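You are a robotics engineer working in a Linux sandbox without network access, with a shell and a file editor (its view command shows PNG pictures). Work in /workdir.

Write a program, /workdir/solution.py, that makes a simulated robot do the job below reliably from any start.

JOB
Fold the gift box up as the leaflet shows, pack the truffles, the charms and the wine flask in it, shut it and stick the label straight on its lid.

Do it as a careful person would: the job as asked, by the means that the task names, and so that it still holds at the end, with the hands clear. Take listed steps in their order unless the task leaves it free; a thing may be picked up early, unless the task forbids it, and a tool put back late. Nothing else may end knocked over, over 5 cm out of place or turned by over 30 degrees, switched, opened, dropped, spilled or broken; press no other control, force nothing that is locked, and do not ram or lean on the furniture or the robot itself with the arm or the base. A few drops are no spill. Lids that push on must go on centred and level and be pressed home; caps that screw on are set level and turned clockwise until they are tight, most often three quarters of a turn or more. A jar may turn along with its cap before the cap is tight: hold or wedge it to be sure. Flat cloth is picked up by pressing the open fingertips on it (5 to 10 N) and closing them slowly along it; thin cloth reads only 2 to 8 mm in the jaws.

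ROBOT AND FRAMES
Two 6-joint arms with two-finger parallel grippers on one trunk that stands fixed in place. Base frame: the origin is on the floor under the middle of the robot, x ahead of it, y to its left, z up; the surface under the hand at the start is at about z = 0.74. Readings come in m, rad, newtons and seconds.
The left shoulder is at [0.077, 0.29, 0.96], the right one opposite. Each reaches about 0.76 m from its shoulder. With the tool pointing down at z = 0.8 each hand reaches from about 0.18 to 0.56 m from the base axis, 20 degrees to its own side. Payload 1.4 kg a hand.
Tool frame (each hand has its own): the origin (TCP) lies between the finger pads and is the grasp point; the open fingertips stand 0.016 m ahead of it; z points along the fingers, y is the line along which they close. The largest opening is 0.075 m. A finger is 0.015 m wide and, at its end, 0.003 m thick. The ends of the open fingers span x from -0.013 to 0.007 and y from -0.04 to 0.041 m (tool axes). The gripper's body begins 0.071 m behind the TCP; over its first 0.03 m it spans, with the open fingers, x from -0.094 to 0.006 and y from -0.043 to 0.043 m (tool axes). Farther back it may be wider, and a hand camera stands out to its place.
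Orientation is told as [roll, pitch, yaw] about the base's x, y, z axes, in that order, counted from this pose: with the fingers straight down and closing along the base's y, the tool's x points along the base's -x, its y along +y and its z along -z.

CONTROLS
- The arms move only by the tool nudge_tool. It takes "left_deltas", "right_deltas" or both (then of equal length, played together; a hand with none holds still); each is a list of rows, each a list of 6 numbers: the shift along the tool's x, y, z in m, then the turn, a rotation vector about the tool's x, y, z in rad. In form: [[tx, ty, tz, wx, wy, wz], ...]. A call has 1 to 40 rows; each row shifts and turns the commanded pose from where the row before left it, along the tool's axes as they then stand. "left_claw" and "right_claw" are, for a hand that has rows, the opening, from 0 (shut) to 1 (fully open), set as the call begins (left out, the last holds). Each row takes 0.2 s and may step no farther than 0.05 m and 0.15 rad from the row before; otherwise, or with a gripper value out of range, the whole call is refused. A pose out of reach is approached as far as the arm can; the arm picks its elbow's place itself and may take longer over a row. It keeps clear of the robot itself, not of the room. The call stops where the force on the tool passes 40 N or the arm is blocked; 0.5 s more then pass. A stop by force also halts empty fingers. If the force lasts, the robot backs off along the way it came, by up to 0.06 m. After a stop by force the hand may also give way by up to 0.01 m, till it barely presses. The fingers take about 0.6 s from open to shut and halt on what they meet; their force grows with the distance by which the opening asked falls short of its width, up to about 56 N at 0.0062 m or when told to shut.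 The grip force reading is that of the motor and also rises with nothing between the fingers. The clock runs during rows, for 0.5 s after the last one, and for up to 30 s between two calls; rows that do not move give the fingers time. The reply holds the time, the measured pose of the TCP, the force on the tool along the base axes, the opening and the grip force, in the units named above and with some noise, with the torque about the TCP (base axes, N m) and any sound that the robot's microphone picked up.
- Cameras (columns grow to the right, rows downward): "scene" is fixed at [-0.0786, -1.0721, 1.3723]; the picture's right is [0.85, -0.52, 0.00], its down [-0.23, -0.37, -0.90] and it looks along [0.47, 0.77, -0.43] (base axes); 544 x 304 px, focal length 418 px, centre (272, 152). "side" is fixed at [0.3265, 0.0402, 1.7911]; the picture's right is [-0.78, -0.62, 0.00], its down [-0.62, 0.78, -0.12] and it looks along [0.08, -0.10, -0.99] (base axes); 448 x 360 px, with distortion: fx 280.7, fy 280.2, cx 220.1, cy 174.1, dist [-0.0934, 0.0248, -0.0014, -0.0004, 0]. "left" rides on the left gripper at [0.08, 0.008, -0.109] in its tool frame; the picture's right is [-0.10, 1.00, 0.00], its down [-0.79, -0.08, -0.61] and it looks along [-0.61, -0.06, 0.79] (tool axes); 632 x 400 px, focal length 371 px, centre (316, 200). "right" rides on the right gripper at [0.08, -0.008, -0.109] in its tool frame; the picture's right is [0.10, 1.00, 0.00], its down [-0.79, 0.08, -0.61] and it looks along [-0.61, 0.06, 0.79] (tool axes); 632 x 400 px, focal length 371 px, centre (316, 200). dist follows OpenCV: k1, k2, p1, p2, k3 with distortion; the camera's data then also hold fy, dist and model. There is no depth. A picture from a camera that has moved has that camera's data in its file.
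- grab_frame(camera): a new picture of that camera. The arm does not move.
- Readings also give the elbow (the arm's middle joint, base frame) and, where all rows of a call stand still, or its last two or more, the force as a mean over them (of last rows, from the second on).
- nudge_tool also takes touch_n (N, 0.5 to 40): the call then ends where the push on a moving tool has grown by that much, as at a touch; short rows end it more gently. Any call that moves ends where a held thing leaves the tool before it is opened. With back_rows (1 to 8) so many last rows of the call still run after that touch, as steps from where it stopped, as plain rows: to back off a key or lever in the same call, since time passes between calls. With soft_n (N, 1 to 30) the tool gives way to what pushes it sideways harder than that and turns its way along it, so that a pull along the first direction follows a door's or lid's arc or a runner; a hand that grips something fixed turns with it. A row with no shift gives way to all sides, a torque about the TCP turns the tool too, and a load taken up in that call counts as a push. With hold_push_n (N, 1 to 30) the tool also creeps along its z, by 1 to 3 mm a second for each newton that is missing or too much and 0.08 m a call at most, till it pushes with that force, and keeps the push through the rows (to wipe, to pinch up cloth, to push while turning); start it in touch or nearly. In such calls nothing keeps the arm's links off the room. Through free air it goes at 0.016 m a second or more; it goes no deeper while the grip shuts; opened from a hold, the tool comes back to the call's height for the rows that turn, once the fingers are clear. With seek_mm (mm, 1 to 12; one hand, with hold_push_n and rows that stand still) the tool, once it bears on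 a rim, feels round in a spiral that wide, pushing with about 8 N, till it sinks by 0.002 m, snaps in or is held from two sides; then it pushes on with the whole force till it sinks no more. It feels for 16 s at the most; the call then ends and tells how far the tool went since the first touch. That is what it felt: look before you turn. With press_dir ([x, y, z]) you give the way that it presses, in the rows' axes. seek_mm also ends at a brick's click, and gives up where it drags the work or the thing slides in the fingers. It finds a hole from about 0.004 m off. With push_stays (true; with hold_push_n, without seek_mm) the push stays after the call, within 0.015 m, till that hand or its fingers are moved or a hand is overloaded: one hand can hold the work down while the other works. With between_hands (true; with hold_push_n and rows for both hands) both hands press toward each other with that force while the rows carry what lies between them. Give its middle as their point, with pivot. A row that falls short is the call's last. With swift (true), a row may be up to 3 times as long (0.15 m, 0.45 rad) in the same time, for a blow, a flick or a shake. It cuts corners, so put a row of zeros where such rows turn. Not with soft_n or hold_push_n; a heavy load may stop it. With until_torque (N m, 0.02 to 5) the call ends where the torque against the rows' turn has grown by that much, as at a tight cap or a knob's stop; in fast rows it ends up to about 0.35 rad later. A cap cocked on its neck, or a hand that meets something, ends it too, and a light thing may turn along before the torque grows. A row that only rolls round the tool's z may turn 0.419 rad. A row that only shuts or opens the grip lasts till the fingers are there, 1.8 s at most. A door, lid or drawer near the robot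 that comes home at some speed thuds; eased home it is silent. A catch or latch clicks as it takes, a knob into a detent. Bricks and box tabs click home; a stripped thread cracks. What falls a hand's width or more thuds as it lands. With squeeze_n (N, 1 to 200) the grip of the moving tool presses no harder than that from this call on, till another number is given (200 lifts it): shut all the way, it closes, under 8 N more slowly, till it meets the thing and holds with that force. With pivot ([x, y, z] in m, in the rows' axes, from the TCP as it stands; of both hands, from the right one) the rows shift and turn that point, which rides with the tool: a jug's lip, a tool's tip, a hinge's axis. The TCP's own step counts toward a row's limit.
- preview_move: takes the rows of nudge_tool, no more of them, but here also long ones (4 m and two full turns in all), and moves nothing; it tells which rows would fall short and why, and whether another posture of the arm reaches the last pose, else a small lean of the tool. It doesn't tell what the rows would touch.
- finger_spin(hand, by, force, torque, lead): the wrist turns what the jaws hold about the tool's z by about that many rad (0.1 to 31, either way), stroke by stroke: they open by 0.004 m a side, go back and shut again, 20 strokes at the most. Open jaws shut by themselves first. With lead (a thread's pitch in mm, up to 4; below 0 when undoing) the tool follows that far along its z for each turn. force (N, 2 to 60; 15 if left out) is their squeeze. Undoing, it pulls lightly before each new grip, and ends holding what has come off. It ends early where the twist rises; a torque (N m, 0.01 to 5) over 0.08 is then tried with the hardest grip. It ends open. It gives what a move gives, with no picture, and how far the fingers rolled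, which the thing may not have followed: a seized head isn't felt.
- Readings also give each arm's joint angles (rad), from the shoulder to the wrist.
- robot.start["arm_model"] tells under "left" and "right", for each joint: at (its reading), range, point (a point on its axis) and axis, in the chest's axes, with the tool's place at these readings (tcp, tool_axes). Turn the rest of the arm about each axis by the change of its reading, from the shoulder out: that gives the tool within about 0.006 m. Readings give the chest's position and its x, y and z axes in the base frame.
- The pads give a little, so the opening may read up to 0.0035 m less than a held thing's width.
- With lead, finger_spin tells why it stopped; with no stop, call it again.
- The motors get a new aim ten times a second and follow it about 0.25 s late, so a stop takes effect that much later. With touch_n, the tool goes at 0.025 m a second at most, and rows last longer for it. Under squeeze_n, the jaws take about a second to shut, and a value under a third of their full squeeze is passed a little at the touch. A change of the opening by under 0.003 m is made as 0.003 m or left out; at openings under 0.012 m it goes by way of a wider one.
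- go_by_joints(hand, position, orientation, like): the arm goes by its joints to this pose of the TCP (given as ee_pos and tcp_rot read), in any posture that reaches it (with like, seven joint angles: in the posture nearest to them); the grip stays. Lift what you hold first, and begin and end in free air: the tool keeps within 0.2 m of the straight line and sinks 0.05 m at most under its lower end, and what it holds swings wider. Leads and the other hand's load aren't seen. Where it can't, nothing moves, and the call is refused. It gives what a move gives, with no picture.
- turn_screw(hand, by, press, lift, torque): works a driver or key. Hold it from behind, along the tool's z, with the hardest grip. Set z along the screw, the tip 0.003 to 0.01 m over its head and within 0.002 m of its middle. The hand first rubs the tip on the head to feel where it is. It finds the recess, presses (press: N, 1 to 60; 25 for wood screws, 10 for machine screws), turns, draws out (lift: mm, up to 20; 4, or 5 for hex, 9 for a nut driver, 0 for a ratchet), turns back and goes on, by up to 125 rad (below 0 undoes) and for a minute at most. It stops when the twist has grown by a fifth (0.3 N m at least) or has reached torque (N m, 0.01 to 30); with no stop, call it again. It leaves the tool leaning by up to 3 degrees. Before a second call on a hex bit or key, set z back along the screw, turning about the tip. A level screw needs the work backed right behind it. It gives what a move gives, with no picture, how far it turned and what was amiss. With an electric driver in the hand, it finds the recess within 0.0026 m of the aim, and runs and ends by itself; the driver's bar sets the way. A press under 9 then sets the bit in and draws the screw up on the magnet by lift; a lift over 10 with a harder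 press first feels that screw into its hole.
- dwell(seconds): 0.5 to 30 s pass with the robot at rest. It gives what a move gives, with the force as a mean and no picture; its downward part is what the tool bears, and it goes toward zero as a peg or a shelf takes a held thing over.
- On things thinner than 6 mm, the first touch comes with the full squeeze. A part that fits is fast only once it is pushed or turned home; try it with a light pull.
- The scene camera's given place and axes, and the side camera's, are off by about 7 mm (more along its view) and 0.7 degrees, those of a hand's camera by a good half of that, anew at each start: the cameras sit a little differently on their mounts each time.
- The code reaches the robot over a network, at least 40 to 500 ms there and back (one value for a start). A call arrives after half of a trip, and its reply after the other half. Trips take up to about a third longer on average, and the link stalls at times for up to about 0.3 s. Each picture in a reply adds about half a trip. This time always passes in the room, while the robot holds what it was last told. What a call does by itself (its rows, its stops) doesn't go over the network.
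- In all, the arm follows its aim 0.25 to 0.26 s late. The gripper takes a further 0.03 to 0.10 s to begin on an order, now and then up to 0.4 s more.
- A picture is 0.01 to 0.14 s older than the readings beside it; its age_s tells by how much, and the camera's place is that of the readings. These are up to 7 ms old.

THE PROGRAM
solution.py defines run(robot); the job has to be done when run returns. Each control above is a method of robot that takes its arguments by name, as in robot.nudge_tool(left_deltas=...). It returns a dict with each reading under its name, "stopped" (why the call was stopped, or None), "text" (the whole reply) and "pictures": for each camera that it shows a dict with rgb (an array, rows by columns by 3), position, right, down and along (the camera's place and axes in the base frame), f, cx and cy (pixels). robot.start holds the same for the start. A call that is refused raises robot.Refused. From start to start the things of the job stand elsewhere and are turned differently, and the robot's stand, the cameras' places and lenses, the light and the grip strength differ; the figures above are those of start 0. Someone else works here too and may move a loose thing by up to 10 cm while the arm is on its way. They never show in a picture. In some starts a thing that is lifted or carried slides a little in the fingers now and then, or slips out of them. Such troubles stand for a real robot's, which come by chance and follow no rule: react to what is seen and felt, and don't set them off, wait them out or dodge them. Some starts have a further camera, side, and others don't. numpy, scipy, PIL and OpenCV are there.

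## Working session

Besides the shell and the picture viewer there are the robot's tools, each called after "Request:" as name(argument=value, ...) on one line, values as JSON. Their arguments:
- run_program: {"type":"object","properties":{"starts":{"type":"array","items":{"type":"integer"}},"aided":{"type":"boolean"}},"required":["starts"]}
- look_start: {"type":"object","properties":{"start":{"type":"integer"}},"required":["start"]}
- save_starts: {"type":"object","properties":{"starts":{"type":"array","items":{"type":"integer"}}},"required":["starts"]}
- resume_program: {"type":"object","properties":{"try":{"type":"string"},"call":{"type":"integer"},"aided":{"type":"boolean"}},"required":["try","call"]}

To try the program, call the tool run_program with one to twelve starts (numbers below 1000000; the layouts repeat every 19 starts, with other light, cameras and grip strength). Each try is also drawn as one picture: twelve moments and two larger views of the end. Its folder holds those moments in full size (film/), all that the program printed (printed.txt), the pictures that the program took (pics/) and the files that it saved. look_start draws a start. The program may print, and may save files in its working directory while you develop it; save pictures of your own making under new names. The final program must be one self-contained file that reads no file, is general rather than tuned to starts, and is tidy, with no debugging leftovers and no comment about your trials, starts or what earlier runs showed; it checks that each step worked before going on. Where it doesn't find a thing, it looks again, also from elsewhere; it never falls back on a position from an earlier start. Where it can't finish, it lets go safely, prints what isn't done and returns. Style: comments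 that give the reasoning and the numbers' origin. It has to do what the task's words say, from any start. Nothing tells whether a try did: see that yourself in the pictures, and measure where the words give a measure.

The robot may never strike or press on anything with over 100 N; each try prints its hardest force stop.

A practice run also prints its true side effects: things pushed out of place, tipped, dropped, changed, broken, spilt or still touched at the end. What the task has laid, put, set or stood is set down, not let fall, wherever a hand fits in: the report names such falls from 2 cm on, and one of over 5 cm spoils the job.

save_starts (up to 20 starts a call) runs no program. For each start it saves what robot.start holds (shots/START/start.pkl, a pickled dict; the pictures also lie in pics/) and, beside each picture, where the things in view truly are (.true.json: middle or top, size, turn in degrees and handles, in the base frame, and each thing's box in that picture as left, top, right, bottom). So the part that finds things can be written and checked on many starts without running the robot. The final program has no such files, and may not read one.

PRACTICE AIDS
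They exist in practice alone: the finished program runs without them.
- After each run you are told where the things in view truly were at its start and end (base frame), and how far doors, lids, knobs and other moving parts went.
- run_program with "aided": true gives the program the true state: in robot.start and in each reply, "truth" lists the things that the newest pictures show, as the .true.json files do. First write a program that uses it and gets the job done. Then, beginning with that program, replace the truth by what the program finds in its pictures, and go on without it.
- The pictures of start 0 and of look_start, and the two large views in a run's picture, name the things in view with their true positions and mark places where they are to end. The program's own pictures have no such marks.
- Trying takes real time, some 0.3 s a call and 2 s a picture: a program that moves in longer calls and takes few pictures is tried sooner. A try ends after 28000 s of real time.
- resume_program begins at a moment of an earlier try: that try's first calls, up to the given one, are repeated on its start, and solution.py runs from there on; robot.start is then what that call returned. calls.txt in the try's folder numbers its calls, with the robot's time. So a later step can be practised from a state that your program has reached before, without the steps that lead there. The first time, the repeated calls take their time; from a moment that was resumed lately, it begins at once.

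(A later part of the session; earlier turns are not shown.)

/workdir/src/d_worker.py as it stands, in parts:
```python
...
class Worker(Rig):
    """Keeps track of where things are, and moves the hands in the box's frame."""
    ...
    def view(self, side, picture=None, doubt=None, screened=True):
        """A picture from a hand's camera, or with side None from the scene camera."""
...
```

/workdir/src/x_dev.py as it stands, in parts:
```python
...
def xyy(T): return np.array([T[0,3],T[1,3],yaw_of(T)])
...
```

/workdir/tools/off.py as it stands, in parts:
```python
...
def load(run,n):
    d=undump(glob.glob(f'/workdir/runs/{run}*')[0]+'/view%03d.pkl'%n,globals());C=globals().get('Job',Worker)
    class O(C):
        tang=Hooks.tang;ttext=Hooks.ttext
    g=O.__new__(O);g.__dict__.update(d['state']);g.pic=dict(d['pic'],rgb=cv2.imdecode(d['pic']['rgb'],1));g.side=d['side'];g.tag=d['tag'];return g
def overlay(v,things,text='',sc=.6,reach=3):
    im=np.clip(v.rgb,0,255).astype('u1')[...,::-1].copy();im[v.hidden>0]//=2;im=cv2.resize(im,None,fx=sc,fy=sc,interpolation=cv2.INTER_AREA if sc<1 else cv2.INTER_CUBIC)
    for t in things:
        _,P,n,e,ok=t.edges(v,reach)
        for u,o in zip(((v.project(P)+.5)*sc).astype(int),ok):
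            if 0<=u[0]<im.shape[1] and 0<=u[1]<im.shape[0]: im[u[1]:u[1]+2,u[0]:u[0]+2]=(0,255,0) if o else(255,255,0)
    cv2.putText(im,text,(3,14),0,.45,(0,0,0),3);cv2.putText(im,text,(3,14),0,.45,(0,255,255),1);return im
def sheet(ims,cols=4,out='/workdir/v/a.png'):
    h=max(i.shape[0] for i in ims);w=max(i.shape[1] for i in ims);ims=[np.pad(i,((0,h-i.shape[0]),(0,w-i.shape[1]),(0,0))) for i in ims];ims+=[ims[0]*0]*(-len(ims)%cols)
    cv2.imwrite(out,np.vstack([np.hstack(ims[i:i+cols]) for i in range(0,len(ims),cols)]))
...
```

```bash
cd /workdir && cat src/c_vision.py
```

```text
# ---------------------------------------------------------------- seeing

# Each colour test is about 1 higher on its thing than on what lies around it. They use
# ratios, of the channels or of neighbouring pixels, so shade and exposure matter little.

def red_card(r, g, b):
    """The card gives 0.24 here, wood 0.03; the last term leaves out the mauve walls."""
    red = (r + b - 2 * g - 2 * np.maximum(b - g - 0.15 * (r - g), 0)) / (r + g + b + 30)
    return np.clip(red / 0.24, 0, 1)


def grey(r, g, b):
    """The feeder and the tray give about 0, wood -0.12."""
    return np.clip((b - r) / (r + g + b + 30), -0.14, 0.03) / 0.12


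def teal(r, g, b):
    """The charms' lid is greener by 0.12 or more than the grey things in the picture."""
    green = (g - r) / (r + g + 20)
    return np.clip((green - np.percentile(green[::4, ::4], 85)) / 0.12, 0, 1)


def gilt(r, g, b):
    """Thin lines that are brighter and yellower than their ground; the charms' teal lid has one too."""
    lines = cv2.morphologyEx(np.log(r + 20) - 0.5 * np.log(b + 20), cv2.MORPH_TOPHAT, np.ones((7, 7), np.uint8))
    on_teal = cv2.morphologyEx(teal(r, g, b), cv2.MORPH_CLOSE, np.ones((9, 9), np.uint8)) > 0.4
    return np.clip(cv2.dilate(lines * ~on_teal, np.ones((3, 3), np.uint8)) / 0.25, 0, 1)


def dark(r, g, b):
    """The truffles' lid is half as bright as the tray at most. So are shadows, but they bear no gilt."""
    value = np.maximum(np.maximum(r, g), b) + 20
    depth = np.clip(1.5 * np.log(np.percentile(value, 97) / value), 0, 1)
    lettered = np.clip(5 * cv2.blur(np.maximum(gilt(r, g, b) - 0.3, 0), (15, 15)), 0, 1)
    return depth * (0.3 + 0.7 * lettered) * (1 - teal(r, g, b))


def amber(r, g, b):
    """The wine gives 0.2 or more, wood 0.1; the last term leaves out the card."""
    return np.clip((r - b) / (r + g + b + 30), 0.06, 0.2) / 0.14 - 2 * np.maximum(red_card(r, g, b) - 0.5, 0)


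def paper(r, g, b):
    """The flask's label is three or four times as bright in blue as the wine round it."""
    return 0.8 * np.log(b + 20)


def white(r, g, b):
    """Steep, since in sunlight the feeder's top is nearly as bright as the label."""
    return 2.5 * np.log(np.minimum(np.minimum(r, g), b) + 20)


def robot_hulls(arm):
    """Convex pieces that cover an arm and its hand, in the base frame."""
    hand = [apply(arm.true(), hull) for hull in hand_hulls(arm.width)]
    joints = arm.chain.forward(arm.q + arm.offsets)[2]
    joints = [joints[0] * (1, 1, 0) + (0, 0, 870), *joints[1:5], hand[-2].mean(0)]
    cube = corners(*[(-42, 42)] * 3)
    return hand + [np.vstack([a + cube, b + cube]) for a, b in zip(joints, joints[1:])]


def camera_pose(picture):
    R = np.array([picture["right"], picture["down"], picture["along"]]).T
    return pose(Rotation.from_matrix(R).as_matrix(), 1e3 * np.array(picture["position"]))


class View:
    """A picture and its camera's pose T, which may be off by `doubt` (mm, degrees).

    `pivot` is the point about which the two doubts are independent.
    """

    def __init__(self, picture, T, pivot, doubt):
        rgb = np.asarray(picture["rgb"])
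        self.f = np.array([picture["f"], picture.get("fy", picture["f"])], float)
        self.centre = np.array([picture["cx"], picture["cy"]]) - 0.5
        if picture.get("dist") is not None:
            K = np.array([[self.f[0], 0, self.centre[0]], [0, self.f[1], self.centre[1]], [0, 0, 1]])
            rgb = cv2.undistort(rgb, K, np.array(picture["dist"], float))
        self.rgb = cv2.GaussianBlur(rgb.astype(np.float32), (0, 0), 0.7)
        self.T, self.pivot, self.doubt = T, np.array(pivot, float), doubt
        self.hidden = np.zeros(rgb.shape[:2], np.uint8)
        self._tested = {}

    def test(self, colour):
        """The picture under a colour test, NaN where something stands in the way."""
        if colour not in self._tested:
            values = colour(*np.moveaxis(self.rgb, 2, 0))
            self._tested[colour] = np.where(self.hidden > 0, np.nan, values)
        return self._tested[colour]

    def pixels(self, local):
        return local[..., :2] / np.maximum(local[..., 2:], 1e-3) * self.f + self.centre

    def project(self, points):
        return self.pixels(apply(inv(self.T), points))

    def paint(self, mask, points):
        """Fills in the convex hull of the points, cut off just before the lens."""
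        local = apply(inv(self.T), points)
        seen, behind = local[local[:, 2] >= 15], local[local[:, 2] < 15]
        if len(seen):
            a, b = seen[:, None], behind[None]
            cuts = a + (b - a) * (a[..., 2:] - 15) / (a[..., 2:] - b[..., 2:])
            uv = self.pixels(np.vstack([seen, cuts.reshape(-1, 3)]))
            cv2.fillConvexPoly(mask, cv2.convexHull(np.round(8 * uv).astype(np.int32)), 1, shift=3)

    def hide(self, hulls, margin):
        mask = np.zeros_like(self.hidden)
        for hull in hulls:
            self.paint(mask, hull)
        self.hidden |= cv2.dilate(mask, np.ones((2 * margin + 1,) * 2, np.uint8))
        self._tested = {}


def sample(image, uv, order=1, outside=np.nan):
    return map_coordinates(image, [uv[..., 1], uv[..., 0]], order=order, cval=outside)


class Thing:
    """Something to find by its silhouette: convex panels, a colour test and a pose.

    Each panel is a slab between the two `heights`. Unless it is `solid`, only its faces
    have the colour.
    """

    def __init__(self, panels, colour, heights, solid=True):
        self.panels, self.colour, self.heights, self.solid = panels, colour, heights, solid
        self.frame, self.angles = planar(0, 0, 0), {}
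        self.marks = [self]             # what it is known by, seen from near
        self.outline, self.rim, self.inside = {}, {}, {}
        for name, (_, _, _, outline) in panels.items():
            points = self.outline[name] = np.c_[outline, np.zeros(len(outline))]
            rim = []
            for a, b in zip(points, np.roll(points, -1, 0)):
                length = np.linalg.norm(b - a)
                along = (b - a) / length
                out = np.cross(along, (0, 0, 1))
                out *= np.sign(out @ (a - points.mean(0)))
                rim += [(a + u * along, along, out) for u in np.arange(2.5, length - 1, 4)]
            self.rim[name] = np.array(rim)
            low, high = points.min(0), points.max(0)
            counts = np.maximum(np.round(np.sqrt((high - low) / 3)), 1)
            grid = corners(*[l + (h - l) * (np.arange(n) + 0.5) / n
                             for l, h, n in zip(low, high, counts)])
            p, _, out = self.rim[name].transpose(1, 0, 2)
            self.inside[name] = grid[(((grid[:, None] - p) * out).sum(2) < 0).all(1)]

    def __copy__(self):
        twin = object.__new__(Thing)
        twin.__dict__.update(self.__dict__, angles=dict(self.angles))
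        return twin

    @classmethod
    def block(cls, size, colour, heights):
        x, y = size[0] / 2, size[1] / 2
        return cls({"body": (None, None, None, _both([(-x, y), (x, y)]))}, colour, heights)

    def hulls(self):
        return [apply(self.frame @ T, np.vstack([self.outline[name] + (0, 0, z) for z in self.heights]))
                for name, T in panel_poses(self.angles, self.panels).items()]

    def cover(self, view):
        mask = np.zeros_like(view.hidden)
        for hull in self.hulls():
            under, over = np.split(hull, 2)
            facing = (view.T[:3, 3] - under[0]) @ (over[0] - under[0]) > 0
            view.paint(mask, hull if self.solid else over if facing else under)
        return mask

    def hangs_on(self, name, crease):
        while name is not None and name != crease:
            name = self.panels[name][0]
        return name is not None

    def silhouette(self, view):
        """Points on it: their panels, places, pixels and outward normals in the picture."""
        names, rims = [], []
        for k, (name, T) in enumerate(panel_poses(self.angles, self.panels).items()):
            T = self.frame @ T
            rim = self.rim[name] @ T[:3, :3].T
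            rim[:, 0] += T[:3, 3]
            # Of the slab's two faces, that one bounds the picture whose edge lies farther out.
            eye = view.T[:3, 3] - rim[:, 0]
            upper = (eye @ T[:3, 2] > 0) ^ (self.solid & ((eye * rim[:, 2]).sum(1) > 0))
            rim[:, 0] += np.where(upper, *self.heights[::-1])[:, None] * T[:3, 2]
            names += [k] * len(rim)
            rims.append(rim)
        points, along, out = np.vstack(rims).transpose(1, 0, 2)
        uv = view.project(points)
        normal = (view.project(points + along) - uv)[:, ::-1] * (1, -1)
        normal /= np.linalg.norm(normal, axis=1, keepdims=True) + 1e-9
        normal *= np.sign(((view.project(points + out) - uv) * normal).sum(1))[:, None]
        # Narrow slits show the card's own colour, so an edge needs some room outside it.
        taken = self.cover(view) | view.hidden
        free = apply(inv(view.T), points)[:, 2] > 40
        for gap in (2, 4, 8):
            free &= sample(taken, uv + gap * normal, 0, 1) == 0
        return np.array(names)[free], points[free], uv[free], normal[free]

    def edges(self, view, reach):
        """For each point of the silhouette, how far out the colour ends, within `reach` px."""
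        names, points, uv, normal = self.silhouette(view)
        steps = np.arange(-reach - 2, reach + 2.1)
        profile = sample(view.test(self.colour), uv[:, None] + steps[:, None] * normal[:, None])
        drop = np.nan_to_num(profile[:, :-2] - profile[:, 2:])
        k = 1 + (drop[:, 1:-1] * (1 - 0.5 * np.abs(steps[2:-2]) / reach)).argmax(1)
        before, peak, after = (drop[np.arange(len(k)), k + i] for i in (-1, 0, 1))
        fraction = np.clip(0.5 * (before - after) / np.minimum(before - 2 * peak + after, -1e-6), -1, 1)
        found = peak > 0.15
        return names, points, normal, steps[1:-1][k] + fraction, found

    def fit(self, views, doubt, creases=None, reaches=(24, 16, 10, 6, 4, 3, 3)):
        """Moves the thing, its creases and the cameras till the silhouettes lie on the edges.

        `doubt` is that of its place and turn, `creases` = {name: doubt}. Gives the share
        of the silhouette that then lies on an edge.
        """
        creases = creases or {}
        sigma = np.array([doubt[0], doubt[0], doubt[1], *creases.values()]
                         + [d for view in views for d in view.doubt for _ in range(3)], float)
        moved = np.zeros(len(sigma))
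        for reach in reaches:
            rows, errors, scales = [], [], []
            for k, view in enumerate(views):
                names, points, normal, error, found = self.edges(view, reach)
                J, depth = self._slopes(view, names, points, normal, creases)
                row = np.zeros((len(J), len(sigma)))
                first = 3 + len(creases)
                row[:, :first], row[:, first + 6 * k:first + 6 * k + 6] = J[:, :first], J[:, first:]
                rows.append(row[found])
                errors.append(error[found])
                # Half a pixel from the picture and 0.7 mm from the outline's measures.
                scales.append(np.hypot(0.5, 0.7 * view.f[0] / depth[found]))
            J, error, scale = np.vstack(rows), np.concatenate(errors), np.concatenate(scales)
            step = np.zeros(len(sigma))
            for _ in range(4):
                # Neighbouring points err alike, so five of them count as one.
                slack = np.maximum(reach / 3, scale)
                weight = 0.2 / slack ** 2 / (1 + ((error - J @ step) / slack) ** 2)
                H = J.T @ (J * weight[:, None]) + np.diag(sigma ** -2.0)
                step = np.linalg.solve(H, J.T @ (weight * error) - moved / sigma ** 2)
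            moved += step
            self.frame = pose(None, (*step[:2], 0)) @ self.frame @ pose(turn_z(step[2]))
            for name, turn in zip(creases, step[3:]):
                self.angles[name] = self.angles.get(name, 0.0) + turn
            for view, change in zip(views, step[3 + len(creases):].reshape(-1, 6)):
                view.T = pose(None, change[:3]) @ about(view.pivot, change[3:]) @ view.T
                view.pivot = view.pivot + change[:3]
        self.covariance = np.linalg.inv(H)
        on_edge = np.concatenate([self.edges(view, 3)[4] for view in views])
        return on_edge.mean() if len(on_edge) >= 12 else 0.0

    def _slopes(self, view, names, points, normal, creases):
        """Pixels by which each point moves outward per mm or degree of each unknown."""
        local = apply(inv(view.T), points)
        slope = normal * view.f / local[:, 2:]
        slope = np.c_[slope, -(slope * local[:, :2]).sum(1) / local[:, 2]] @ view.T[:3, :3].T

        def turning(centre):
            return np.radians(np.cross(points - centre, slope))

        columns = [slope[:, :2], turning(self.frame[:3, 3]) @ self.frame[:3, 2]]
        poses = panel_poses(self.angles, self.panels)
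        for crease in creases:
            parent, point, axis, _ = self.panels[crease]
            T = self.frame @ poses[parent]
            rides = np.array([self.hangs_on(name, crease) for name in self.panels])[names]
            columns.append(rides * (turning(apply(T, (*point, 1))) @ (T[:3, :2] @ axis)))
        return np.column_stack(columns + [-slope, -turning(view.pivot)]), local[:, 2]

    def search(self, views, span, turn, step=10.0, turn_step=6.0, strict=0.0):
        """Tries poses all round the present one, and keeps that which stands out best.

        Gives by how much its colour test exceeds that just outside its silhouette, less
        `strict` times the scatter out there, which tells against the corner of a larger thing.
        """
        poses = panel_poses(self.angles, self.panels)
        top = (0, 0, self.heights[1])
        inside = np.vstack([apply(poses[name], grid + top) for name, grid in self.inside.items()])
        ring = np.vstack([apply(poses[name], rim[::4, 0] + 1.2 * step * rim[::4, 2] + (0, 0, z))
                          for name, rim in self.rim.items() for z in self.heights])
        probes = []
        for view in views:
            wide = copy.copy(view)      # takes in what may come into view at other poses
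            wide.f = view.f / 2
            free = sample(self.cover(wide), wide.project(apply(self.frame, ring)), 0, 1) == 0
            probes.append((view, inside, ring[free]))
        shifts = corners(*[np.arange(-span, span + 1, step)] * 2, [0])[:, None]
        best, start = -np.inf, self.frame
        for yaw in np.arange(-turn, turn + 1, turn_step):
            frame, score = start @ pose(turn_z(yaw)), 0
            for view, *groups in probes:
                means, seen = [], 1.0
                for points in groups:
                    values = sample(view.test(self.colour), view.project(apply(frame, points) + shifts), 0)
                    count = np.isfinite(values).sum(1)
                    means.append(np.nansum(values, 1) / np.maximum(count, 1))
                    seen = np.minimum(seen, count / max(len(points), 1))
                scatter = np.sqrt(np.nansum((values - means[1][:, None]) ** 2, 1) / np.maximum(count, 1))
                score = score + (means[0] - means[1] - strict * scatter) * np.sqrt(seen) / len(views)
            if score.max() > best:
                best, self.frame = score.max(), pose(None, shifts[score.argmax(), 0]) @ frame
        return best

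    def mismatch(self, views):
        """The area, in cm2, that is coloured in the pictures or in the model but not in both."""
        total = 0.0
        for view in views:
            colour, cover = view.test(self.colour), self.cover(view) > 0
            wrong = (cover & (colour < 0.5)) | (~cover & (colour > 0.5))
            depth = np.linalg.norm(self.frame[:3, 3] - view.T[:3, 3])
            total += wrong.sum() * (depth / view.f[0] / 10) ** 2
        return total

    def cut_edge(self, view, name):
        """The length, in cm, over which a panel's brown cut edge shows as a line across the colour."""
        T = self.frame @ panel_poses(self.angles, self.panels)[name]
        points, along, _ = self.rim[name].transpose(1, 0, 2)
        points = points + (0, 0, np.mean(self.heights))
        uv = view.project(apply(T, points))
        normal = (view.project(apply(T, points + along)) - uv)[:, ::-1] * (1, -1)
        normal /= np.linalg.norm(normal, axis=1, keepdims=True) + 1e-9
        profile = sample(view.test(self.colour), uv[:, None] + np.arange(-10, 11)[:, None] * normal[:, None])
        dip = np.nan_to_num(np.minimum(profile[:, :-12], profile[:, 12:]) - profile[:, 6:-6])
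        return 0.4 * np.clip(2 * dip.max(1), 0, 1).sum()

    def measure(self, views, crease, turns):
        """Changes a crease by that of the turns which fits best; a tie goes to the least.

        Red card before red card has no silhouette, but its cut edge shows to the first view.
        """
        expected, costs = self.angles.get(crease, 0.0), []
        for turn in turns:
            self.angles[crease] = expected + turn
            lines = sum(self.cut_edge(view, crease) for view in views[:1])
            costs.append(self.mismatch(views) - lines + 0.01 * abs(turn))
        self.angles[crease] = expected + turns[np.argmin(costs)]


def finger_apex(view, guess):
    """The top of a fingertip that stands against red card, near the pixel `guess`."""
    x, y = np.round(guess).astype(int) - 30
    patch = view.rgb[y:y + 60, x:x + 60]
    if red_card(*patch[:8].reshape(-1, 3).T).min() < 0.4:
        return None
    patch = cv2.resize(patch[..., 0], None, fx=4, fy=4, interpolation=cv2.INTER_CUBIC)
    dark, bright = np.percentile(patch[-40:], 12), np.median(patch[:40])
    mask = cv2.morphologyEx((patch < (dark + bright) / 2).astype(np.uint8), cv2.MORPH_OPEN,
                            np.ones((7, 7), np.uint8))
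    count, labels = cv2.connectedComponents(mask)
    if bright < 1.5 * dark + 10 or count < 2:
        return None
    rows, columns = np.nonzero(labels == 1 + np.bincount(labels[-8:].ravel(), minlength=count)[1:].argmax())
    top = rows.min()
    if not 20 < top < 200:
        return None
    middle = columns[(rows > top + 4) & (rows < top + 12)].mean()
    return np.array([x + (middle + 0.5) / 4, y + top / 4]) - 0.5


def camera_place(view, mount, width):
    """Where a hand camera sits in the tool frame, from the two open fingertips, or None."""
    half, rays = width / 2 + 1.75, []
    for g in (-1, 1):
        apex = finger_apex(view, view.pixels(apply(inv(mount), (6, g * half, 15.3))))
        if apex is None:
            return None
        rays.append(mount[:3, :3] @ np.r_[(apex - view.centre) / view.f, 1])
    lengths = np.linalg.lstsq(np.c_[-rays[0], rays[1]], (0, 2 * half, 0), rcond=None)[0]
    place = (6, 0, 15.3) - (rays[0] * lengths[0] + rays[1] * lengths[1]) / 2
    return place if np.linalg.norm(place - mount[:3, 3]) < 14 else None


def make_goods():
    """The three goods in the order of packing, as measured; each is long along its Y."""
    # The flask's wine shows at its shoulder and round a white label; its neck is gilt.
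    flask = Thing({"body": (None, None, None, _both([(-23, 39), (23, 39)])),
                   "neck": (None, None, None, [(-7, 39), (7, 39), (7, 61), (-7, 61)])}, amber, (10, 21))
    flask.inside["body"] = np.vstack([corners((-16, -6, 6, 16), (-33, -29, 30, 34), [0]),
                                      corners((-20, 20), (-15, 0, 15), [0])])
    flask.inside["neck"] = corners((-3, 3), [50], [0])
    label = [(-17, -29), (17, -29), (17, 19.5), (-17, 19.5)]
    flask.marks.insert(0, Thing({"body": (None, None, None, label)}, paper, (21, 21)))
    # Shadows are as dark as the truffles' box, but a gilt line runs round its lid.
    truffles = Thing.block((50, 105), dark, (5, 22))
    line = Thing.block((45.5, 100), gilt, (22, 22))
    line.inside["body"] = line.rim["body"][:, 0] - 1.2 * line.rim["body"][:, 2]
    truffles.marks = [line]
    return {"truffles": truffles,
            "charms": Thing.block((50, 80), teal, (5, 21)),
            "wine flask": flask}
```

```bash
cd /workdir && cat src/d_worker.py
```

```text
# ---------------------------------------------------------------- eye and hand together

BASE = np.eye(4)
SETTLE = 8          # rows at rest: after a quick move the hand arrives a second after its readings
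WALL_BEYOND_TRAY = 185      # the table ends 150 mm or more left of the tray's middle, short of a wall
NEAR, FAR = (-30, 150, 145), (-40, 205, 165)    # places to look from; FAR takes in a whole side flap


class Worker(Rig):
    """Keeps track of where things are, and moves the hands in the box's frame."""

    def __init__(self, robot):
        super().__init__(robot)
        self.box = Thing(PANELS, red_card, CARD, solid=False)
        self.tray = Thing.block((270, 150), grey, (0, 12))
        self.feeder = Thing.block((120, 118), grey, (0, 75))
        self.scene = camera_pose(robot.start["pictures"]["scene"])
        self.screens = []               # hulls that hide parts of the box from the cameras
        self.room = [0.0, 1e3]          # x between which the table is free
        self.holds = {}                 # side: (the box frame that it keeps to, its waypoint)
        for arm in self.arm.values():
            arm.mount = inv(arm.read) @ camera_pose(robot.start["pictures"][arm.name])

    # ------------------------------------------------------------ moving

    def frame(self, side):
        """A hand that holds the box must not follow each new estimate, or it would drag it."""
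        return self.holds[side][0] if side in self.holds else self.box.frame

    def go(self, side, ways, opening=None, frame=None, **options):
        self.both({side: ways}, None if opening is None else {side: opening}, frame, **options)

    def both(self, paths, opening=None, frame=None, **options):
        paths = {s: [way.within(self.frame(s) if frame is None else frame) for way in path]
                 for s, path in paths.items()}
        why = self.play(paths, opening, **options)
        if why:
            raise Trouble(why)

    def wait(self, seconds):
        self.call("dwell", seconds=seconds)

    def park(self, *sides):
        """Out of the other arm's way, over the tray or the feeder."""
        self.both({s: [Way(attitude(-25 * s, 0, 10 * s), (310, 320 * s, TABLE_Z + 170))]
                   for s in sides}, frame=BASE)

    def pinches(self, side):
        """Whether there is card between the shut jaws: one layer reads 2 mm, a rolled wall 9."""
        return 1 < self.arm[side].width < 14

    def withdraw(self, side):
        """Draws a hand back along its fingers and up, from wherever it has got to."""
        arm = self.arm[side]
        arm.rebase(arm.told)
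        if self.pinches(side):
            self.play({side: [arm.way.but(rest=3)]}, {side: 28})
        self.holds.pop(side, None)
        if arm.way.p[2] < TABLE_Z + 160:
            way = arm.way.but(back=70, step=15)
            self.play({side: [way, way.but((0, 30 * side, max(0, TABLE_Z + 130 - way.p[2])))]})

    def leaning(self, side, ways, frame):
        """The first of the waypoints that is in reach, with the wrist leant toward the shoulder if need be."""
        for lean, way in itertools.product((0, 5, 10, 15, 20, 27, 35), ways):
            toward = apply(inv(frame), self.arm[side].chain.points[0]) - way.p
            axis = np.cross((0, 0, 1), toward) / np.linalg.norm(toward[:2])
            leant = way.but(R=expm(np.radians(lean) * axis) @ way.R)
            if self.arm[side].reaches([leant], frame):
                return leant
        raise Trouble("a place is out of the %s arm's reach" % NAME[side])

    def touch(self, side, R, xy, height=0.0, point=TIP, force=10.0):
        """Presses on something of known height, and corrects the arm's height by it."""
        arm = self.arm[side]
        for _ in range(5):
            self.go(side, [Way(R, (*xy, height + 4), point, step=12),
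                           Way(R, (*xy, height), point, (0, 0, -force), step=4, rest=2)])
            T = arm.true()
            low = apply(T, lowest(T[:3, :3], arm.width))[2] - TABLE_Z
            push = max(arm.felt[2], 0)
            arm.shift[2] += height - low - FLEX * push + (push < 4)
            if push >= 4:
                return
        raise Trouble("the fingers don't find the table")

    # ------------------------------------------------------------ looking

    def view(self, side, picture=None, doubt=None, screened=True):
        """A picture from a hand's camera, or with side None from the scene camera."""
        name = NAME.get(side, "scene")
        picture = picture or self.robot.grab_frame(camera=name)["pictures"][name]
        if side is None:
            view = View(picture, self.scene, self.box.frame[:3, 3], doubt or (1.5, 0.2))
            view.hide([SHELF], 3)
        else:
            arm = self.arm[side]
            T = pose(None, -arm.shift) @ arm.true()
            view = View(picture, T @ arm.mount, apply(T, TIP), doubt or (4.0, 0.7))
            view.hide([apply(T, hull) for hull in hand_hulls(arm.width)[:-2]], 6)
        others = [hull for s in NAME if s != side for hull in robot_hulls(self.arm[s])]
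        view.hide(others + self.screens * screened, 2 if side is None else 8)
        return view

    def settle(self, side, way, frame, opening=None):
        """Goes to a waypoint in free air, and comes to rest there for a picture."""
        self.go(side, [way.but(rest=SETTLE)], opening, frame)
        arm = self.arm[side]
        if np.linalg.norm(arm.read[:3, 3] - arm.told[:3, 3]) > 4:       # it has lost count
            arm.rebase(arm.read)

    def aim(self, side, R, target, distance, opening=OPENING):
        """Puts a point of the base frame into the upper half of a hand's picture, above the fingers."""
        point = apply(self.arm[side].mount, (0, -0.24 * distance, distance))
        ways = [Way(turn_z(turn) @ R, target, point) for turn in (0, 20, -20)]
        T = self.leaning(side, ways, BASE).pose()
        self.settle(side, Way(T[:3, :3], apply(T, TIP)), BASE, opening)

    def glance(self, side, screened=True):
        """A view that is trusted, so that what it shows is placed relative to the hand."""
        view = self.view(side, doubt=(2.0, 0.2), screened=screened)
        view.T, view.pivot = pose(None, self.arm[side].shift) @ view.T, view.pivot + self.arm[side].shift
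        return view

    def adopt(self, side, view):
        """Takes over what a fit has found of the error in a hand's place."""
        arm = self.arm[side]
        arm.correct(view.pivot - apply(arm.true(), TIP))

    def look(self, side, creases=None, spot=NEAR):
        """Finds the box anew with a hand's camera, from that hand's side, and the scene camera.

        `creases` = {name: how far its angle may be off}. Gives the two views.
        """
        for k in range(3):
            X, Y, Z = spot
            lean = max(0, 14 - (Y - 150) / 4)       # near the box the other arm needs room
            ways = [Way(attitude(yaw * side, 0, lean * side), (X + ahead, side * (Y + 15 * k), Z + 30 * k))
                    for yaw in (-90, -75, -60) for ahead in (0, 25, 50, 80)]
            self.settle(side, self.leaning(side, ways, self.box.frame), self.box.frame, OPENING)
            views, before = [self.view(side), self.view(None)], copy.copy(self.box)
            if self.match(views, creases or {}, k):
                self.adopt(side, views[0])
                return views
            self.box = before
        raise Trouble("the box isn't seen")

    def has_moved(self, views):
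        """Whether the views fail to show the box where it stood."""
        seen = copy.copy(self.box)
        on_edge = seen.fit(views, (8, 3), reaches=(8, 6, 4, 3, 3))
        return on_edge < 0.6 or np.linalg.norm((seen.frame - self.box.frame)[:3, 3]) > 12

    def match(self, views, creases, lost):
        """Fits the box to the views: first coarsely by area, then finely by its edges."""
        if lost:
            self.box.search(views, 40 if self.holds else 120, 18)
        for crease, doubt in creases.items():
            if doubt >= 8:
                self.box.measure(views, crease, np.arange(-4 * doubt, 4 * doubt + 1, 4))
        return self.box.fit(views, (8, 3), creases) > 0.7

    # ------------------------------------------------------------ finding the way about

    def calibrate(self):
        """Finds the blank, and from several views of it the errors of joints and cameras."""
        pictures = self.robot.start["pictures"]
        self.box.frame = planar(370, -40, 0)    # the middle of what both hands can reach
        views = [self.view(s, pictures[NAME[s]], (12, 4)) for s in NAME]
        self.box.search(views + [self.view(None, pictures["scene"])], 190, 54, 12)
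        self.park(LEFT, RIGHT)
        for _ in range(3):
            scene = self.view(None, doubt=(10, 0.8))
            self.box.search([scene], 110, 30)
            self.box.fit([scene], (30, 10), reaches=(8, 6, 4, 3, 3))
            guess, sights = self.box.frame, []
            for s in NAME:
                self.sight_blank(s, guess, sights)
            enough = all(sum(sight[0] == s for sight in sights) >= 3 for s in NAME)
            if enough and self.solve_offsets(guess, sights) < 5:
                break
        else:
            raise Trouble("the views of the blank don't agree")
        scene = self.view(None, doubt=(12, 0.8))
        self.box.fit([scene], (0.5, 0.2), reaches=(10, 8, 6, 4, 3, 3))
        self.scene = scene.T

    def sight_blank(self, s, guess, sights):
        """Adds views from one hand: its readings and its camera's pose over the blank."""
        arm, places = self.arm[s], []
        target = (np.clip(guess[0, 3], 330, 400), guess[1, 3] + 40 * s, TABLE_Z)
        for yaw, lean_x, lean_y, distance in ((-45, -15, 0, 320), (0, 0, 25, 300), (-45, 0, 40, 300),
                                              (-90, 0, 25, 270), (-90, -5, 0, 250)):
            self.aim(s, attitude(s * yaw, lean_x, s * lean_y), target, distance)
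            view, blank = self.view(s, doubt=(30, 10)), copy.copy(self.box)
            places.append(camera_place(view, arm.mount, arm.width))
            if places[-1] is not None:
                arm.mount[:3, 3] = np.median([p for p in places if p is not None], axis=0)
            for span in (70, 40, 40):
                blank.search([view], span, 12)
                if blank.fit([view], (0.01, 0.01), reaches=(45, 35, 25, 16, 10, 6, 4, 3, 3)) > 0.8:
                    # Beside the picture's own doubt, sag and play give 1.5 mm and half a degree.
                    doubt = blank.covariance[3:, 3:] + np.diag([1.5] * 3 + [0.5] * 3) ** 2
                    sights.append((s, arm.q, arm.read, inv(blank.frame) @ view.T,
                                   np.linalg.inv(np.linalg.cholesky(doubt))))
                    self.solve_offsets(guess, sights)
                    break
        self.park(s)

    def solve_offsets(self, guess, sights):
        """Sets the joint offsets and the blank's pose that explain the views best.

        Gives the worst miss, in standard deviations.
        """

        def unpack(x):
            offsets = {LEFT: np.radians(x[:6]), RIGHT: np.radians(x[6:12])}
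            return offsets, pose(None, (*x[12:14], 0)) @ guess @ pose(turn_z(x[14]))

        def misses(x):
            offsets, blank = unpack(x)
            rows = []
            for s, q, read, camera, weight in sights:
                chain, seen = self.arm[s].chain, blank @ camera @ inv(self.arm[s].mount)
                T = chain.forward(q + offsets[s])[0] @ inv(chain.forward(q)[0]) @ read
                turn = np.degrees(logm(T[:3, :3] @ seen[:3, :3].T))
                rows.append(weight @ np.r_[apply(T, TIP) - apply(seen, TIP), turn])
            return np.concatenate(rows)

        # Offsets are of a few degrees; the scene camera places the blank within 15 mm.
        prior = np.array([2, 2, 2.5, 3, 2, 4] * 2 + [15, 15, 1.0])
        x = least_squares(lambda x: np.r_[misses(x), x / prior], np.zeros(15)).x
        offsets, self.box.frame = unpack(x)
        for s, arm in self.arm.items():
            arm.offsets = offsets[s]
            arm.rebase(arm.told)
        return np.abs(misses(x)).max()

    def find_beside(self, s, thing, R):
        """Finds the tray or the feeder, which stand some 100 mm off the blank's sides."""
        for x, beside in ((420, 350), (380, 430), (460, 280)):
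            thing.frame = planar(x, self.box.frame[1, 3] + beside * s, 0)
            for span in (110, 40):
                self.aim(s, R, apply(thing.frame, (0, 0, thing.heights[1])), 380)
                thing.frame = planar(*thing.frame[:2, 3], 0)
                views = [self.view(s), self.view(None)]
                thing.search(views, span, 42)
                seen = copy.copy(thing)
                if seen.fit(views[:1], (15, 8)) > 0.6:
                    thing.frame = seen.frame
                    return self.park(s)
        raise Trouble("the tray or the label feeder isn't found")

    def survey(self):
        """Finds what the folding has to keep clear of."""
        self.find_beside(LEFT, self.tray, attitude(-90, 0, -15))       # leaning away from the wall
        self.find_beside(RIGHT, self.feeder, attitude(0))
        self.screens = self.feeder.hulls()
        # The table reaches at least as near as the things on it. The leaflet stands at its back.
        x = np.vstack(self.box.hulls())[:, 0]
        self.room = [min(x.min(), np.vstack(self.tray.hulls() + self.screens)[:, 0].min()),
                     max(x.max() + 20, 665)]

    # ------------------------------------------------------------ choosing where to work

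    def rehearse(self, work):
        """Plays `work` on a stand-in that only takes notes, in the box's frame.

        Gives each hand's waypoints, and points that the hands will sweep.
        """
        ways, widths, swept = {s: [] for s in NAME}, {s: 40 for s in NAME}, []

        def note(paths, opening=None, frame=None, **_):
            stand_in.clicks += 1
            widths.update(opening or {})
            for s, path in paths.items() if frame is None else ():
                swept.extend(apply(way.pose(), hand_points(widths[s])) for way in path)
                for way in path:
                    if not ways[s] or way.but(step=25).rows_from(ways[s][-1]) > 1:
                        ways[s].append(way)

        stand_in = copy.copy(self)
        stand_in.box, stand_in.holds, stand_in.both = copy.copy(self.box), dict(self.holds), note
        stand_in.wait = stand_in.touch = stand_in.look = lambda *_, **__: []
        stand_in.pinches = lambda _: True
        work(stand_in)
        return ways, np.vstack(swept)

    def find_place(self, preferred, work):
        """The box frame nearest to `preferred` = (x, y, yaw) in which `work` can be done."""
        ways, swept = self.rehearse(work)
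        outermost = swept[cv2.convexHull(swept[:, :2].astype(np.float32), returnPoints=False)[:, 0]]
        swept = np.unique(4 * np.round(swept[swept[:, 2] < 90] / 4), axis=0)
        card = np.vstack([apply(T, self.box.rim[name][:, 0])
                          for name, T in panel_poses(self.box.angles).items()])
        # The goods stand 25 mm high on the tray, and the label overhangs the feeder by 23.
        blocks = [(self.tray.frame, corners((-135, 135), (-75, 75), (-99, 12))),
                  (self.tray.frame, corners((-112, 112), (-55, 55), (-99, 25))),
                  (self.feeder.frame, corners((-83, 60), (-60, 60), (-99, 76)))]

        def cost(place):
            frame = planar(*place)
            short = [self.arm[s].shortfall(ways[s], frame, 6, 40) for s in NAME]
            short += [8 - clearance(apply(inv(T) @ frame, np.vstack([swept, card])), block)
                      for T, block in blocks]
            short += [min(self.room[0], 270) - apply(frame, self.box.outline["floor"])[:, 0].min(),
                      apply(frame, card)[:, 0].max() - self.room[1],
                      apply(frame, outermost)[:, 1].max() - self.tray.frame[1, 3] - WALL_BEYOND_TRAY]
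            return 10 * np.maximum(short, 0).sum() + np.linalg.norm((place - preferred) * (1, 0.4, 2.5))

        start = np.array([preferred[0] + 15, self.box.frame[1, 3], preferred[2]])
        simplex = start + np.vstack([(0, 0, 0), np.diag([25, 40, 8])])
        return planar(*minimize(cost, start, method="Nelder-Mead", options={
            "initial_simplex": simplex, "xatol": 2, "fatol": 4, "maxfev": 90}).x)
```

```bash
cd /workdir && grep -n "\.fit(\|has_moved\|self.match" src/*.py; cat tools/off.py; cat tools/t.sh; ls runs/118_start133 | head -40; cat runs/118_start133/dbg.txt | tail -20
```

```text
src/d_worker.py:144:            if self.match(views, creases or {}, k):
src/d_worker.py:150:    def has_moved(self, views):
src/d_worker.py:153:        on_edge = seen.fit(views, (8, 3), reaches=(8, 6, 4, 3, 3))
src/d_worker.py:163:        return self.box.fit(views, (8, 3), creases) > 0.7
src/d_worker.py:177:            self.box.fit([scene], (30, 10), reaches=(8, 6, 4, 3, 3))
src/d_worker.py:187:        self.box.fit([scene], (0.5, 0.2), reaches=(10, 8, 6, 4, 3, 3))
src/d_worker.py:203:                if blank.fit([view], (0.01, 0.01), reaches=(45, 35, 25, 16, 10, 6, 4, 3, 3)) > 0.8:
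src/d_worker.py:251:                if seen.fit(views[:1], (15, 8)) > 0.6:
src/f_pack.py:55:            on_edge = mark.fit([view], (8, 6), reaches=(6, 4, 3))
src/f_pack.py:139:            if self.has_moved([self.view(None)]):
src/f_pack.py:281:            self.feeder.fit([view], (15, 8))
src/f_pack.py:284:            if self.label.fit([view], (6, 4), reaches=(10, 6, 4, 3, 3)) > 0.6:
src/f_pack.py:310:        if self.label.fit([view], (3, 2), reaches=(14, 10, 6, 4, 3, 3)) < 0.25:
src/f_pack.py:339:            if self.has_moved(views):
src/f_pack.py:340:                self.match(views, {}, True)
src/f_pack.py:342:            self.match(views, {}, False)
src/f_pack.py:346:            if self.label.fit(views[:1], (6, 4), reaches=(10, 6, 4, 3, 3)) > 0.55:
src/f_pack.py:379:            if self.label.fit(views[:1], (6, 4), reaches=(10, 6, 4, 3, 3)) > 0.6:
src/x_dev.py:109:    def has_moved(s,views):
src/x_dev.py:110:        b=copy.copy(s.box);q=b.fit([copy.copy(v) for v in views],(8,3),reaches=(8,6,4,3,3));r=super().has_moved(views)
"""offline access to saved views: from off import *"""
import sys,os,glob,json,time
os.makedirs('/tmp/fake',exist_ok=True);os.chdir('/tmp/fake')
exec(''.join(open(f).read() for f in sorted(glob.glob('/workdir/src/[a-x]_*.py'))));os.chdir('/workdir')
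def load(run,n):
    d=undump(glob.glob(f'/workdir/runs/{run}*')[0]+'/view%03d.pkl'%n,globals());C=globals().get('Job',Worker)
    class O(C):
        tang=Hooks.tang;ttext=Hooks.ttext
    g=O.__new__(O);g.__dict__.update(d['state']);g.pic=dict(d['pic'],rgb=cv2.imdecode(d['pic']['rgb'],1));g.side=d['side'];g.tag=d['tag'];return g
def overlay(v,things,text='',sc=.6,reach=3):
    im=np.clip(v.rgb,0,255).astype('u1')[...,::-1].copy();im[v.hidden>0]//=2;im=cv2.resize(im,None,fx=sc,fy=sc,interpolation=cv2.INTER_AREA if sc<1 else cv2.INTER_CUBIC)
    for t in things:
        _,P,n,e,ok=t.edges(v,reach)
        for u,o in zip(((v.project(P)+.5)*sc).astype(int),ok):
            if 0<=u[0]<im.shape[1] and 0<=u[1]<im.shape[0]: im[u[1]:u[1]+2,u[0]:u[0]+2]=(0,255,0) if o else(255,255,0)
    cv2.putText(im,text,(3,14),0,.45,(0,0,0),3);cv2.putText(im,text,(3,14),0,.45,(0,255,255),1);return im
def sheet(ims,cols=4,out='/workdir/v/a.png'):
    h=max(i.shape[0] for i in ims);w=max(i.shape[1] for i in ims);ims=[np.pad(i,((0,h-i.shape[0]),(0,w-i.shape[1]),(0,0))) for i in ims];ims+=[ims[0]*0]*(-len(ims)%cols)
    cv2.imwrite(out,np.vstack([np.hstack(ims[i:i+cols]) for i in range(0,len(ims),cols)]))
def st(f):
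    g=Job.__new__(Job);g.__dict__.update(undump(glob.glob('/workdir/runs/'+f+'.pkl')[0],globals()));g.truth=getattr(g,'truth',{});return g
#!/bin/sh
# troubles of a batch: tools/t.sh 116
for d in /workdir/runs/$1_*; do echo "== $(basename $d)"; grep -a "TROUBLE\|!!\|STOP\|nomatch\|moved\|inbox False\|onlid\|make_room" $d/dbg.txt | grep -av "!! heard: click, click$\|!! heard: click$" | sed 's/(the readings are.*//; s/the force on the tool passed its limit at//; s/|.*box(/| box(/' | cut -c1-${2:-150}; done
calls.txt
dbg.txt
film
film.png
pics
printed.txt
solution.py
view001.pkl
view002.pkl
view003.pkl
view004.pkl
view005.pkl
view006.pkl
view007.pkl
view008.pkl
view009.pkl
view010.pkl
view011.pkl
view012.pkl
view013.pkl
view014.pkl
view015.pkl
view016.pkl
view017.pkl
view018.pkl
view019.pkl
view020.pkl
view021.pkl
view022.pkl
view023.pkl
view024.pkl
view025.pkl
view026.pkl
view027.pkl
view028.pkl
view029.pkl
    settle off 3.2
55 cal t box e(-1.9 2.0 y0.2) [ 0.5  0.4  0.5 -0.9  2.5  0.3] [ 0.8 -0.1 -0.1  0.1  1.1  2.6]
    settle off 3.1
    settle off 3.5
STOP finding the things the tray or the label feeder isn't found
```

```bash
cd /workdir && cat src/x_dev.py; cat dev/j1.py; cat src/g_run.py
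```

```text
import pickle,sys,io,time
np.set_printoptions(precision=1,floatmode='fixed',suppress=True,linewidth=170)
LOG=open('dbg.txt','w')
def dbg(*a): print(*a,file=LOG,flush=True)
SHORT={'front wall':('F','front'),'back wall':('B','back'),'lid':('L','lid'),'tuck flap':('T','tuck')}
for s_ in NAME:
    for n_,k_,p_ in(('front ear','fe','front ear'),('back ear','be','back ear'),('outer wall','o','outer'),('wall top','t','top'),('inner wall','i','inner'),('lid wing','w','wing')): SHORT[NAME[s_]+' '+n_]=(NAME[s_][0]+k_,(p_,s_))
CODE={v[1]:v[0] for v in SHORT.values()}
def xyy(T): return np.array([T[0,3],T[1,3],yaw_of(T)])
def tframe(t,z=TABLE_Z): return planar(t['centre'][0]*1e3,t['centre'][1]*1e3,(t['yaw']+270)%360-180,z)
class _P(pickle.Pickler):
    def persistent_id(s,o):
        if (isinstance(o,type) or type(o).__name__=='function') and globals().get(getattr(o,'__name__',None)) is o: return o.__name__
def dump(o,f): _P(open(f,'wb')).dump(o)
def undump(f,G=None):
    class U(pickle.Unpickler):
        def persistent_load(s,n): return (G or globals())[n]
    return U(open(f,'rb')).load()
def jpg(p): return dict(p,rgb=cv2.imencode('.png',np.asarray(p['rgb']))[1])
class Hooks:
    base=0;nview=0;keep=True
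    def init_dev(s): s.truth={};s.note(s.robot.start)
    def note(s,r):
        for t in r.get('truth') or []: s.truth[t['name']]=dict(t,seen=r.get('time_s'))
        s.now=r.get('time_s') or getattr(s,'now',0)
    def tang(s): return {SHORT[n[9:]][1]:t['now'] for n,t in s.truth.items() if n[9:] in SHORT}
    def ttext(s):
        old={SHORT[n[9:]][1] for n,t in s.truth.items() if n[9:] in SHORT and (t['seen'] or 0)<s.now-.01};o=['%s%s%.0f'%(CODE[k],'=~'[k in old],v) for k,v in s.tang().items() if abs(v)>1.9];t=s.truth.get('gift box')
        if 'back' in old and t:
            for h in NAME:
                e=s.truth.get('gift box %s back ear'%NAME[h])
                if e and ('back ear',h) not in old:
                    p=apply(inv(tframe(t)),1e3*np.array(e['centre']));B=np.arange(30,100,.5);o.append('b=%.0f'%B[np.abs(56.5+36.2*cosd(B)-25.4*sind(e['now'])*sind(B)-p[0]).argmin()]);break
        return ' '.join(sorted(o))+(' box(%.0f %.0f y%.0f t%.0f)'%(*xyy(tframe(t)),t['tilt']) if t else '')
    def call(s,tool,**k):
        r=super().call(tool,**k);s.reply=r;s.note(r)
        ex=[l for l in r['text'].split('\n') if l and not l.startswith(('left_','right_','chest','time_s','left joints','right joints','stops so far'))]
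        if ex and tool!='grab_frame': dbg('   !!',' '.join(ex).replace('out of reach, approached as far as the arm can','')[:200])
        return r
    def view(s,side,picture=None,doubt=None,screened=True):
        name=NAME.get(side,'scene')
        if not picture: r=s.robot.grab_frame(camera=name);s.note(r);picture=r['pictures'][name]
        if s.keep: s.nview+=1;dump(dict(side=side,pic=jpg(picture),state=s.state(),tag=getattr(s,'stage','')),'view%03d.pkl'%s.nview)
        return super().view(side,picture,doubt,screened)
    def state(s): return {k:v for k,v in s.__dict__.items() if k not in('robot','reply','watch','split')}
    def save(s,name):
        dump(s.state(),name+'.pkl');dbg('SAVED',name,'call',s.base+s.robot._n-1,'t=%.0f'%s.now)

def sh(a):
    return ' '.join('LR'[x<0] if x in(1,-1) and isinstance(x,int) else x if isinstance(x,str) else CODE.get(x,'') if isinstance(x,tuple) and isinstance(x[0],str) else '' for x in a if not isinstance(x,(dict,np.ndarray,Way,Thing,list)) and not callable(x))
def traced(name):
    def f(s,*a,**k):
        if 'both' in s.__dict__: return getattr(super(Dev,s),name)(*a,**k)
        old=getattr(s,'stage','');s.stage=name;c=s.base+s.robot._n-1
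        if s.keep: dump(s.state(),'c%d.pkl'%c)
        try: r=getattr(super(Dev,s),name)(*a,**k)
        except Trouble as t: dbg('%.0f c%d'%(s.now,c),name,sh(a),'TROUBLE',t,'|',s.ttext());raise
        finally: s.stage=old
        if name not in s.quiet: dbg('%.0f c%d'%(s.now,c),name,sh(a),'|',s.ttext())
        return r
    return f
class Dev(Hooks,Job):
    quiet=()
    def __init__(s,robot,state=None,base=0):
        if state:
            s.__dict__.update(undump('/workdir/runs/'+state+'.pkl'));s.robot=robot;s.base=base;s.note(robot.start)
        else: Job.__init__(s,robot);s.init_dev()
    def err(s,thing,name,mod=360,turn=0):
        t=s.truth.get(name)
        if not t: return ''
        e=xyy(thing.frame)-xyy(tframe(t));e[2]=(e[2]+turn+mod/2)%mod-mod/2;return '%s e(%.1f %.1f y%.1f)'%(name[-5:],*e)
    def aerr(s):
        T=s.tang();return ' '.join('%s%+.0f'%(CODE[k],s.box.angles.get(k,0)-v) for k,v in T.items() if abs(s.box.angles.get(k,0)-v)>2.5)
    def look(s,side,*a,**k):
        r=super().look(side,*a,**k);dbg('    look','LR'[side<0],'v%d q%.2f'%(s.nview-1,getattr(s,'q_',0)),s.err(s.box,'gift box')[5:],s.aerr(),'sh',s.arm[side].shift);return r
    watch=()
    split=()
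    def play(s,paths,*a,**k):
        if s.stage in s.split and len(paths)==1 and len(next(iter(paths.values())))>1:
            (h,W),=paths.items()
            for w in W:
                r=s.play({h:[w]},*a,**k)
                if r: break
            return r
        r=super().play(paths,*a,**k)
        if s.stage in s.watch:
            o=[]
            for h in paths:
                A=s.arm[h];F=inv(s.frame(h));o.append('%s %s>%s F%s w%.0f'%('LR'[h<0],apply(F,A.way.p).round().astype(int),apply(F@A.true(),A.way.point).round().astype(int),A.felt.round().astype(int),A.width))
            dbg('      c%d'%(s.base+s.robot._n-1),*o,'|',s.ttext())
        return r
    stage=''
    def settle(s,side,way,frame,opening=None):
        a=s.arm[side];s.go(side,[way.but(rest=SETTLE)],opening,frame);d=np.linalg.norm(a.read[:3,3]-a.told[:3,3])
        if d>2.5: dbg('    settle off %.1f'%d)
        if d>4: a.rebase(a.read)
    def match(s,views,*a):
        r=super().match(views,*a);s.q_=np.concatenate([s.box.edges(v,3)[4] for v in views]).mean() if hasattr(views[0],'T') else 1
        if not r: dbg('    nomatch v%d %.2f'%(s.nview-1,s.q_))
        return r
    def calibrate(s):
        super().calibrate();dbg('%.0f cal'%s.now,s.err(s.box,'gift box'),*[np.degrees(a.offsets) for a in s.arm.values()])
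    def survey(s):
        super().survey();dbg('%.0f survey'%s.now,s.err(s.tray,'gift tray',180),s.err(s.feeder,'label feeder',90))
    def find_item(s,item):
        r=super().find_item(item);n=[k for k,v in s.goods.items() if v is item][0];dbg('    item v%d'%s.nview,s.err(item,n,180,90*(n=='wine flask')));return r
    def lg(s,*a): dbg('    ',*a,'v%d'%s.nview,np.round(getattr(s,'sc',0),2).tolist())
    def has_moved(s,views):
        b=copy.copy(s.box);q=b.fit([copy.copy(v) for v in views],(8,3),reaches=(8,6,4,3,3));r=super().has_moved(views)
        if r or q<.85: dbg('    moved',r,'v%d %.2f'%(s.nview,q),(xyy(b.frame)-xyy(s.box.frame)).round())
        return r
    def label_on_lid(s):
        r=super().label_on_lid();t=s.truth.get('label');dbg('    onlid v%d'%s.nview,xyy(r),'true',xyy(inv(tframe(s.truth['gift box']))@tframe(t)) if t else '');return r
    def lies_in_box(s,*a):
        r=super().lies_in_box(*a);s.lg('inbox',r);return r
    def aim_label(s,R):
        r=super().aim_label(R);s.lg('aimed',s.lab,xyy(inv(s.box.frame@LABEL_PLACE)@r));return r
    def find_label(s):
        super().find_label();dbg('    label v%d'%s.nview,s.err(s.label,'label',180),'sh',s.arm[-1].shift)
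    def main(s,first=0,last=99):
        for k,(what,step) in list(enumerate(s.steps()))[first:last+1]:
            try: step()
            except (Trouble,s.robot.Refused) as t: print('STOP',what,t);dbg('STOP',what,t);return False
            s.save('s%d'%(k+1))
        if last>=99: s.stand_back()
        dbg('END',s.ttext(),*[(n,t['centre'],t['yaw'],t['tilt']) for n,t in s.truth.items() if n in('truffles','charms','wine flask','label')]);return True
for n_ in 'make_room lift_front flip fold_back_ear fold_front_ear raise_flap pinch_wall overfold_front set_front take_lid roll_wall lock_wall seat_wall carry pack_item fold_wing fold_tuck close_lid peel_label lay_label press_label'.split(): setattr(Dev,n_,traced(n_))

def run(robot):
    g=robot.g=Dev(robot);g.watch=();g.main()


def run(robot):
    job = Job(robot)
    steps = job.steps()
    for k, (_, step) in enumerate(steps):
        try:
            step()
        except (Trouble, robot.Refused) as trouble:
            print("Stopped (%s). Not done: %s." % (trouble, ", ".join(what for what, _ in steps[k:])))
            break
    job.stand_back()
```

```bash
cd /workdir && cat > /tmp/a.py <<'E'
import sys;sys.path.insert(0,'/workdir/tools')
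from off import *
ims=[]
for n in range(14,30):
    g=load('118_start133',n);v=Worker.view(g,g.side,g.pic)
    print(n,g.side,xyy(g.tray.frame),xyy(g.feeder.frame))
    if n>=16: ims.append(overlay(v,[g.tray,g.feeder],str(n),.5))
print({k:(t['centre'],t['yaw']) for k,t in g.truth.items() if 'tray' in k or 'feeder' in k})
sheet(ims,4)
E
python3 /tmp/a.py
```

```text
14 -1 [0.0 0.0 0.0] [0.0 0.0 0.0]
15 None [0.0 0.0 0.0] [0.0 0.0 0.0]
16 1 [420.0 264.0   0.0] [0.0 0.0 0.0]
17 None [420.0 264.0   0.0] [0.0 0.0 0.0]
18 -1 [474.8 275.7 -15.4] [ 420.0 -436.0    0.0]
19 None [474.8 275.7 -15.4] [ 420.0 -436.0    0.0]
20 -1 [474.8 275.7 -15.4] [ 450.0 -346.0    0.0]
21 None [474.8 275.7 -15.4] [ 450.0 -346.0    0.0]
22 -1 [474.8 275.7 -15.4] [ 380.0 -516.0    0.0]
23 None [474.8 275.7 -15.4] [ 380.0 -516.0    0.0]
24 -1 [474.8 275.7 -15.4] [ 330.0 -416.0    0.0]
25 None [474.8 275.7 -15.4] [ 330.0 -416.0    0.0]
26 -1 [474.8 275.7 -15.4] [ 460.0 -366.0    0.0]
27 None [474.8 275.7 -15.4] [ 460.0 -366.0    0.0]
28 -1 [474.8 275.7 -15.4] [ 490.0 -336.0    0.0]
29 None [474.8 275.7 -15.4] [ 490.0 -336.0    0.0]
{'gift tray': ([0.476, 0.268, 0.746], -105.0), 'label feeder': ([0.542, -0.423, 0.777], -110.0)}
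```

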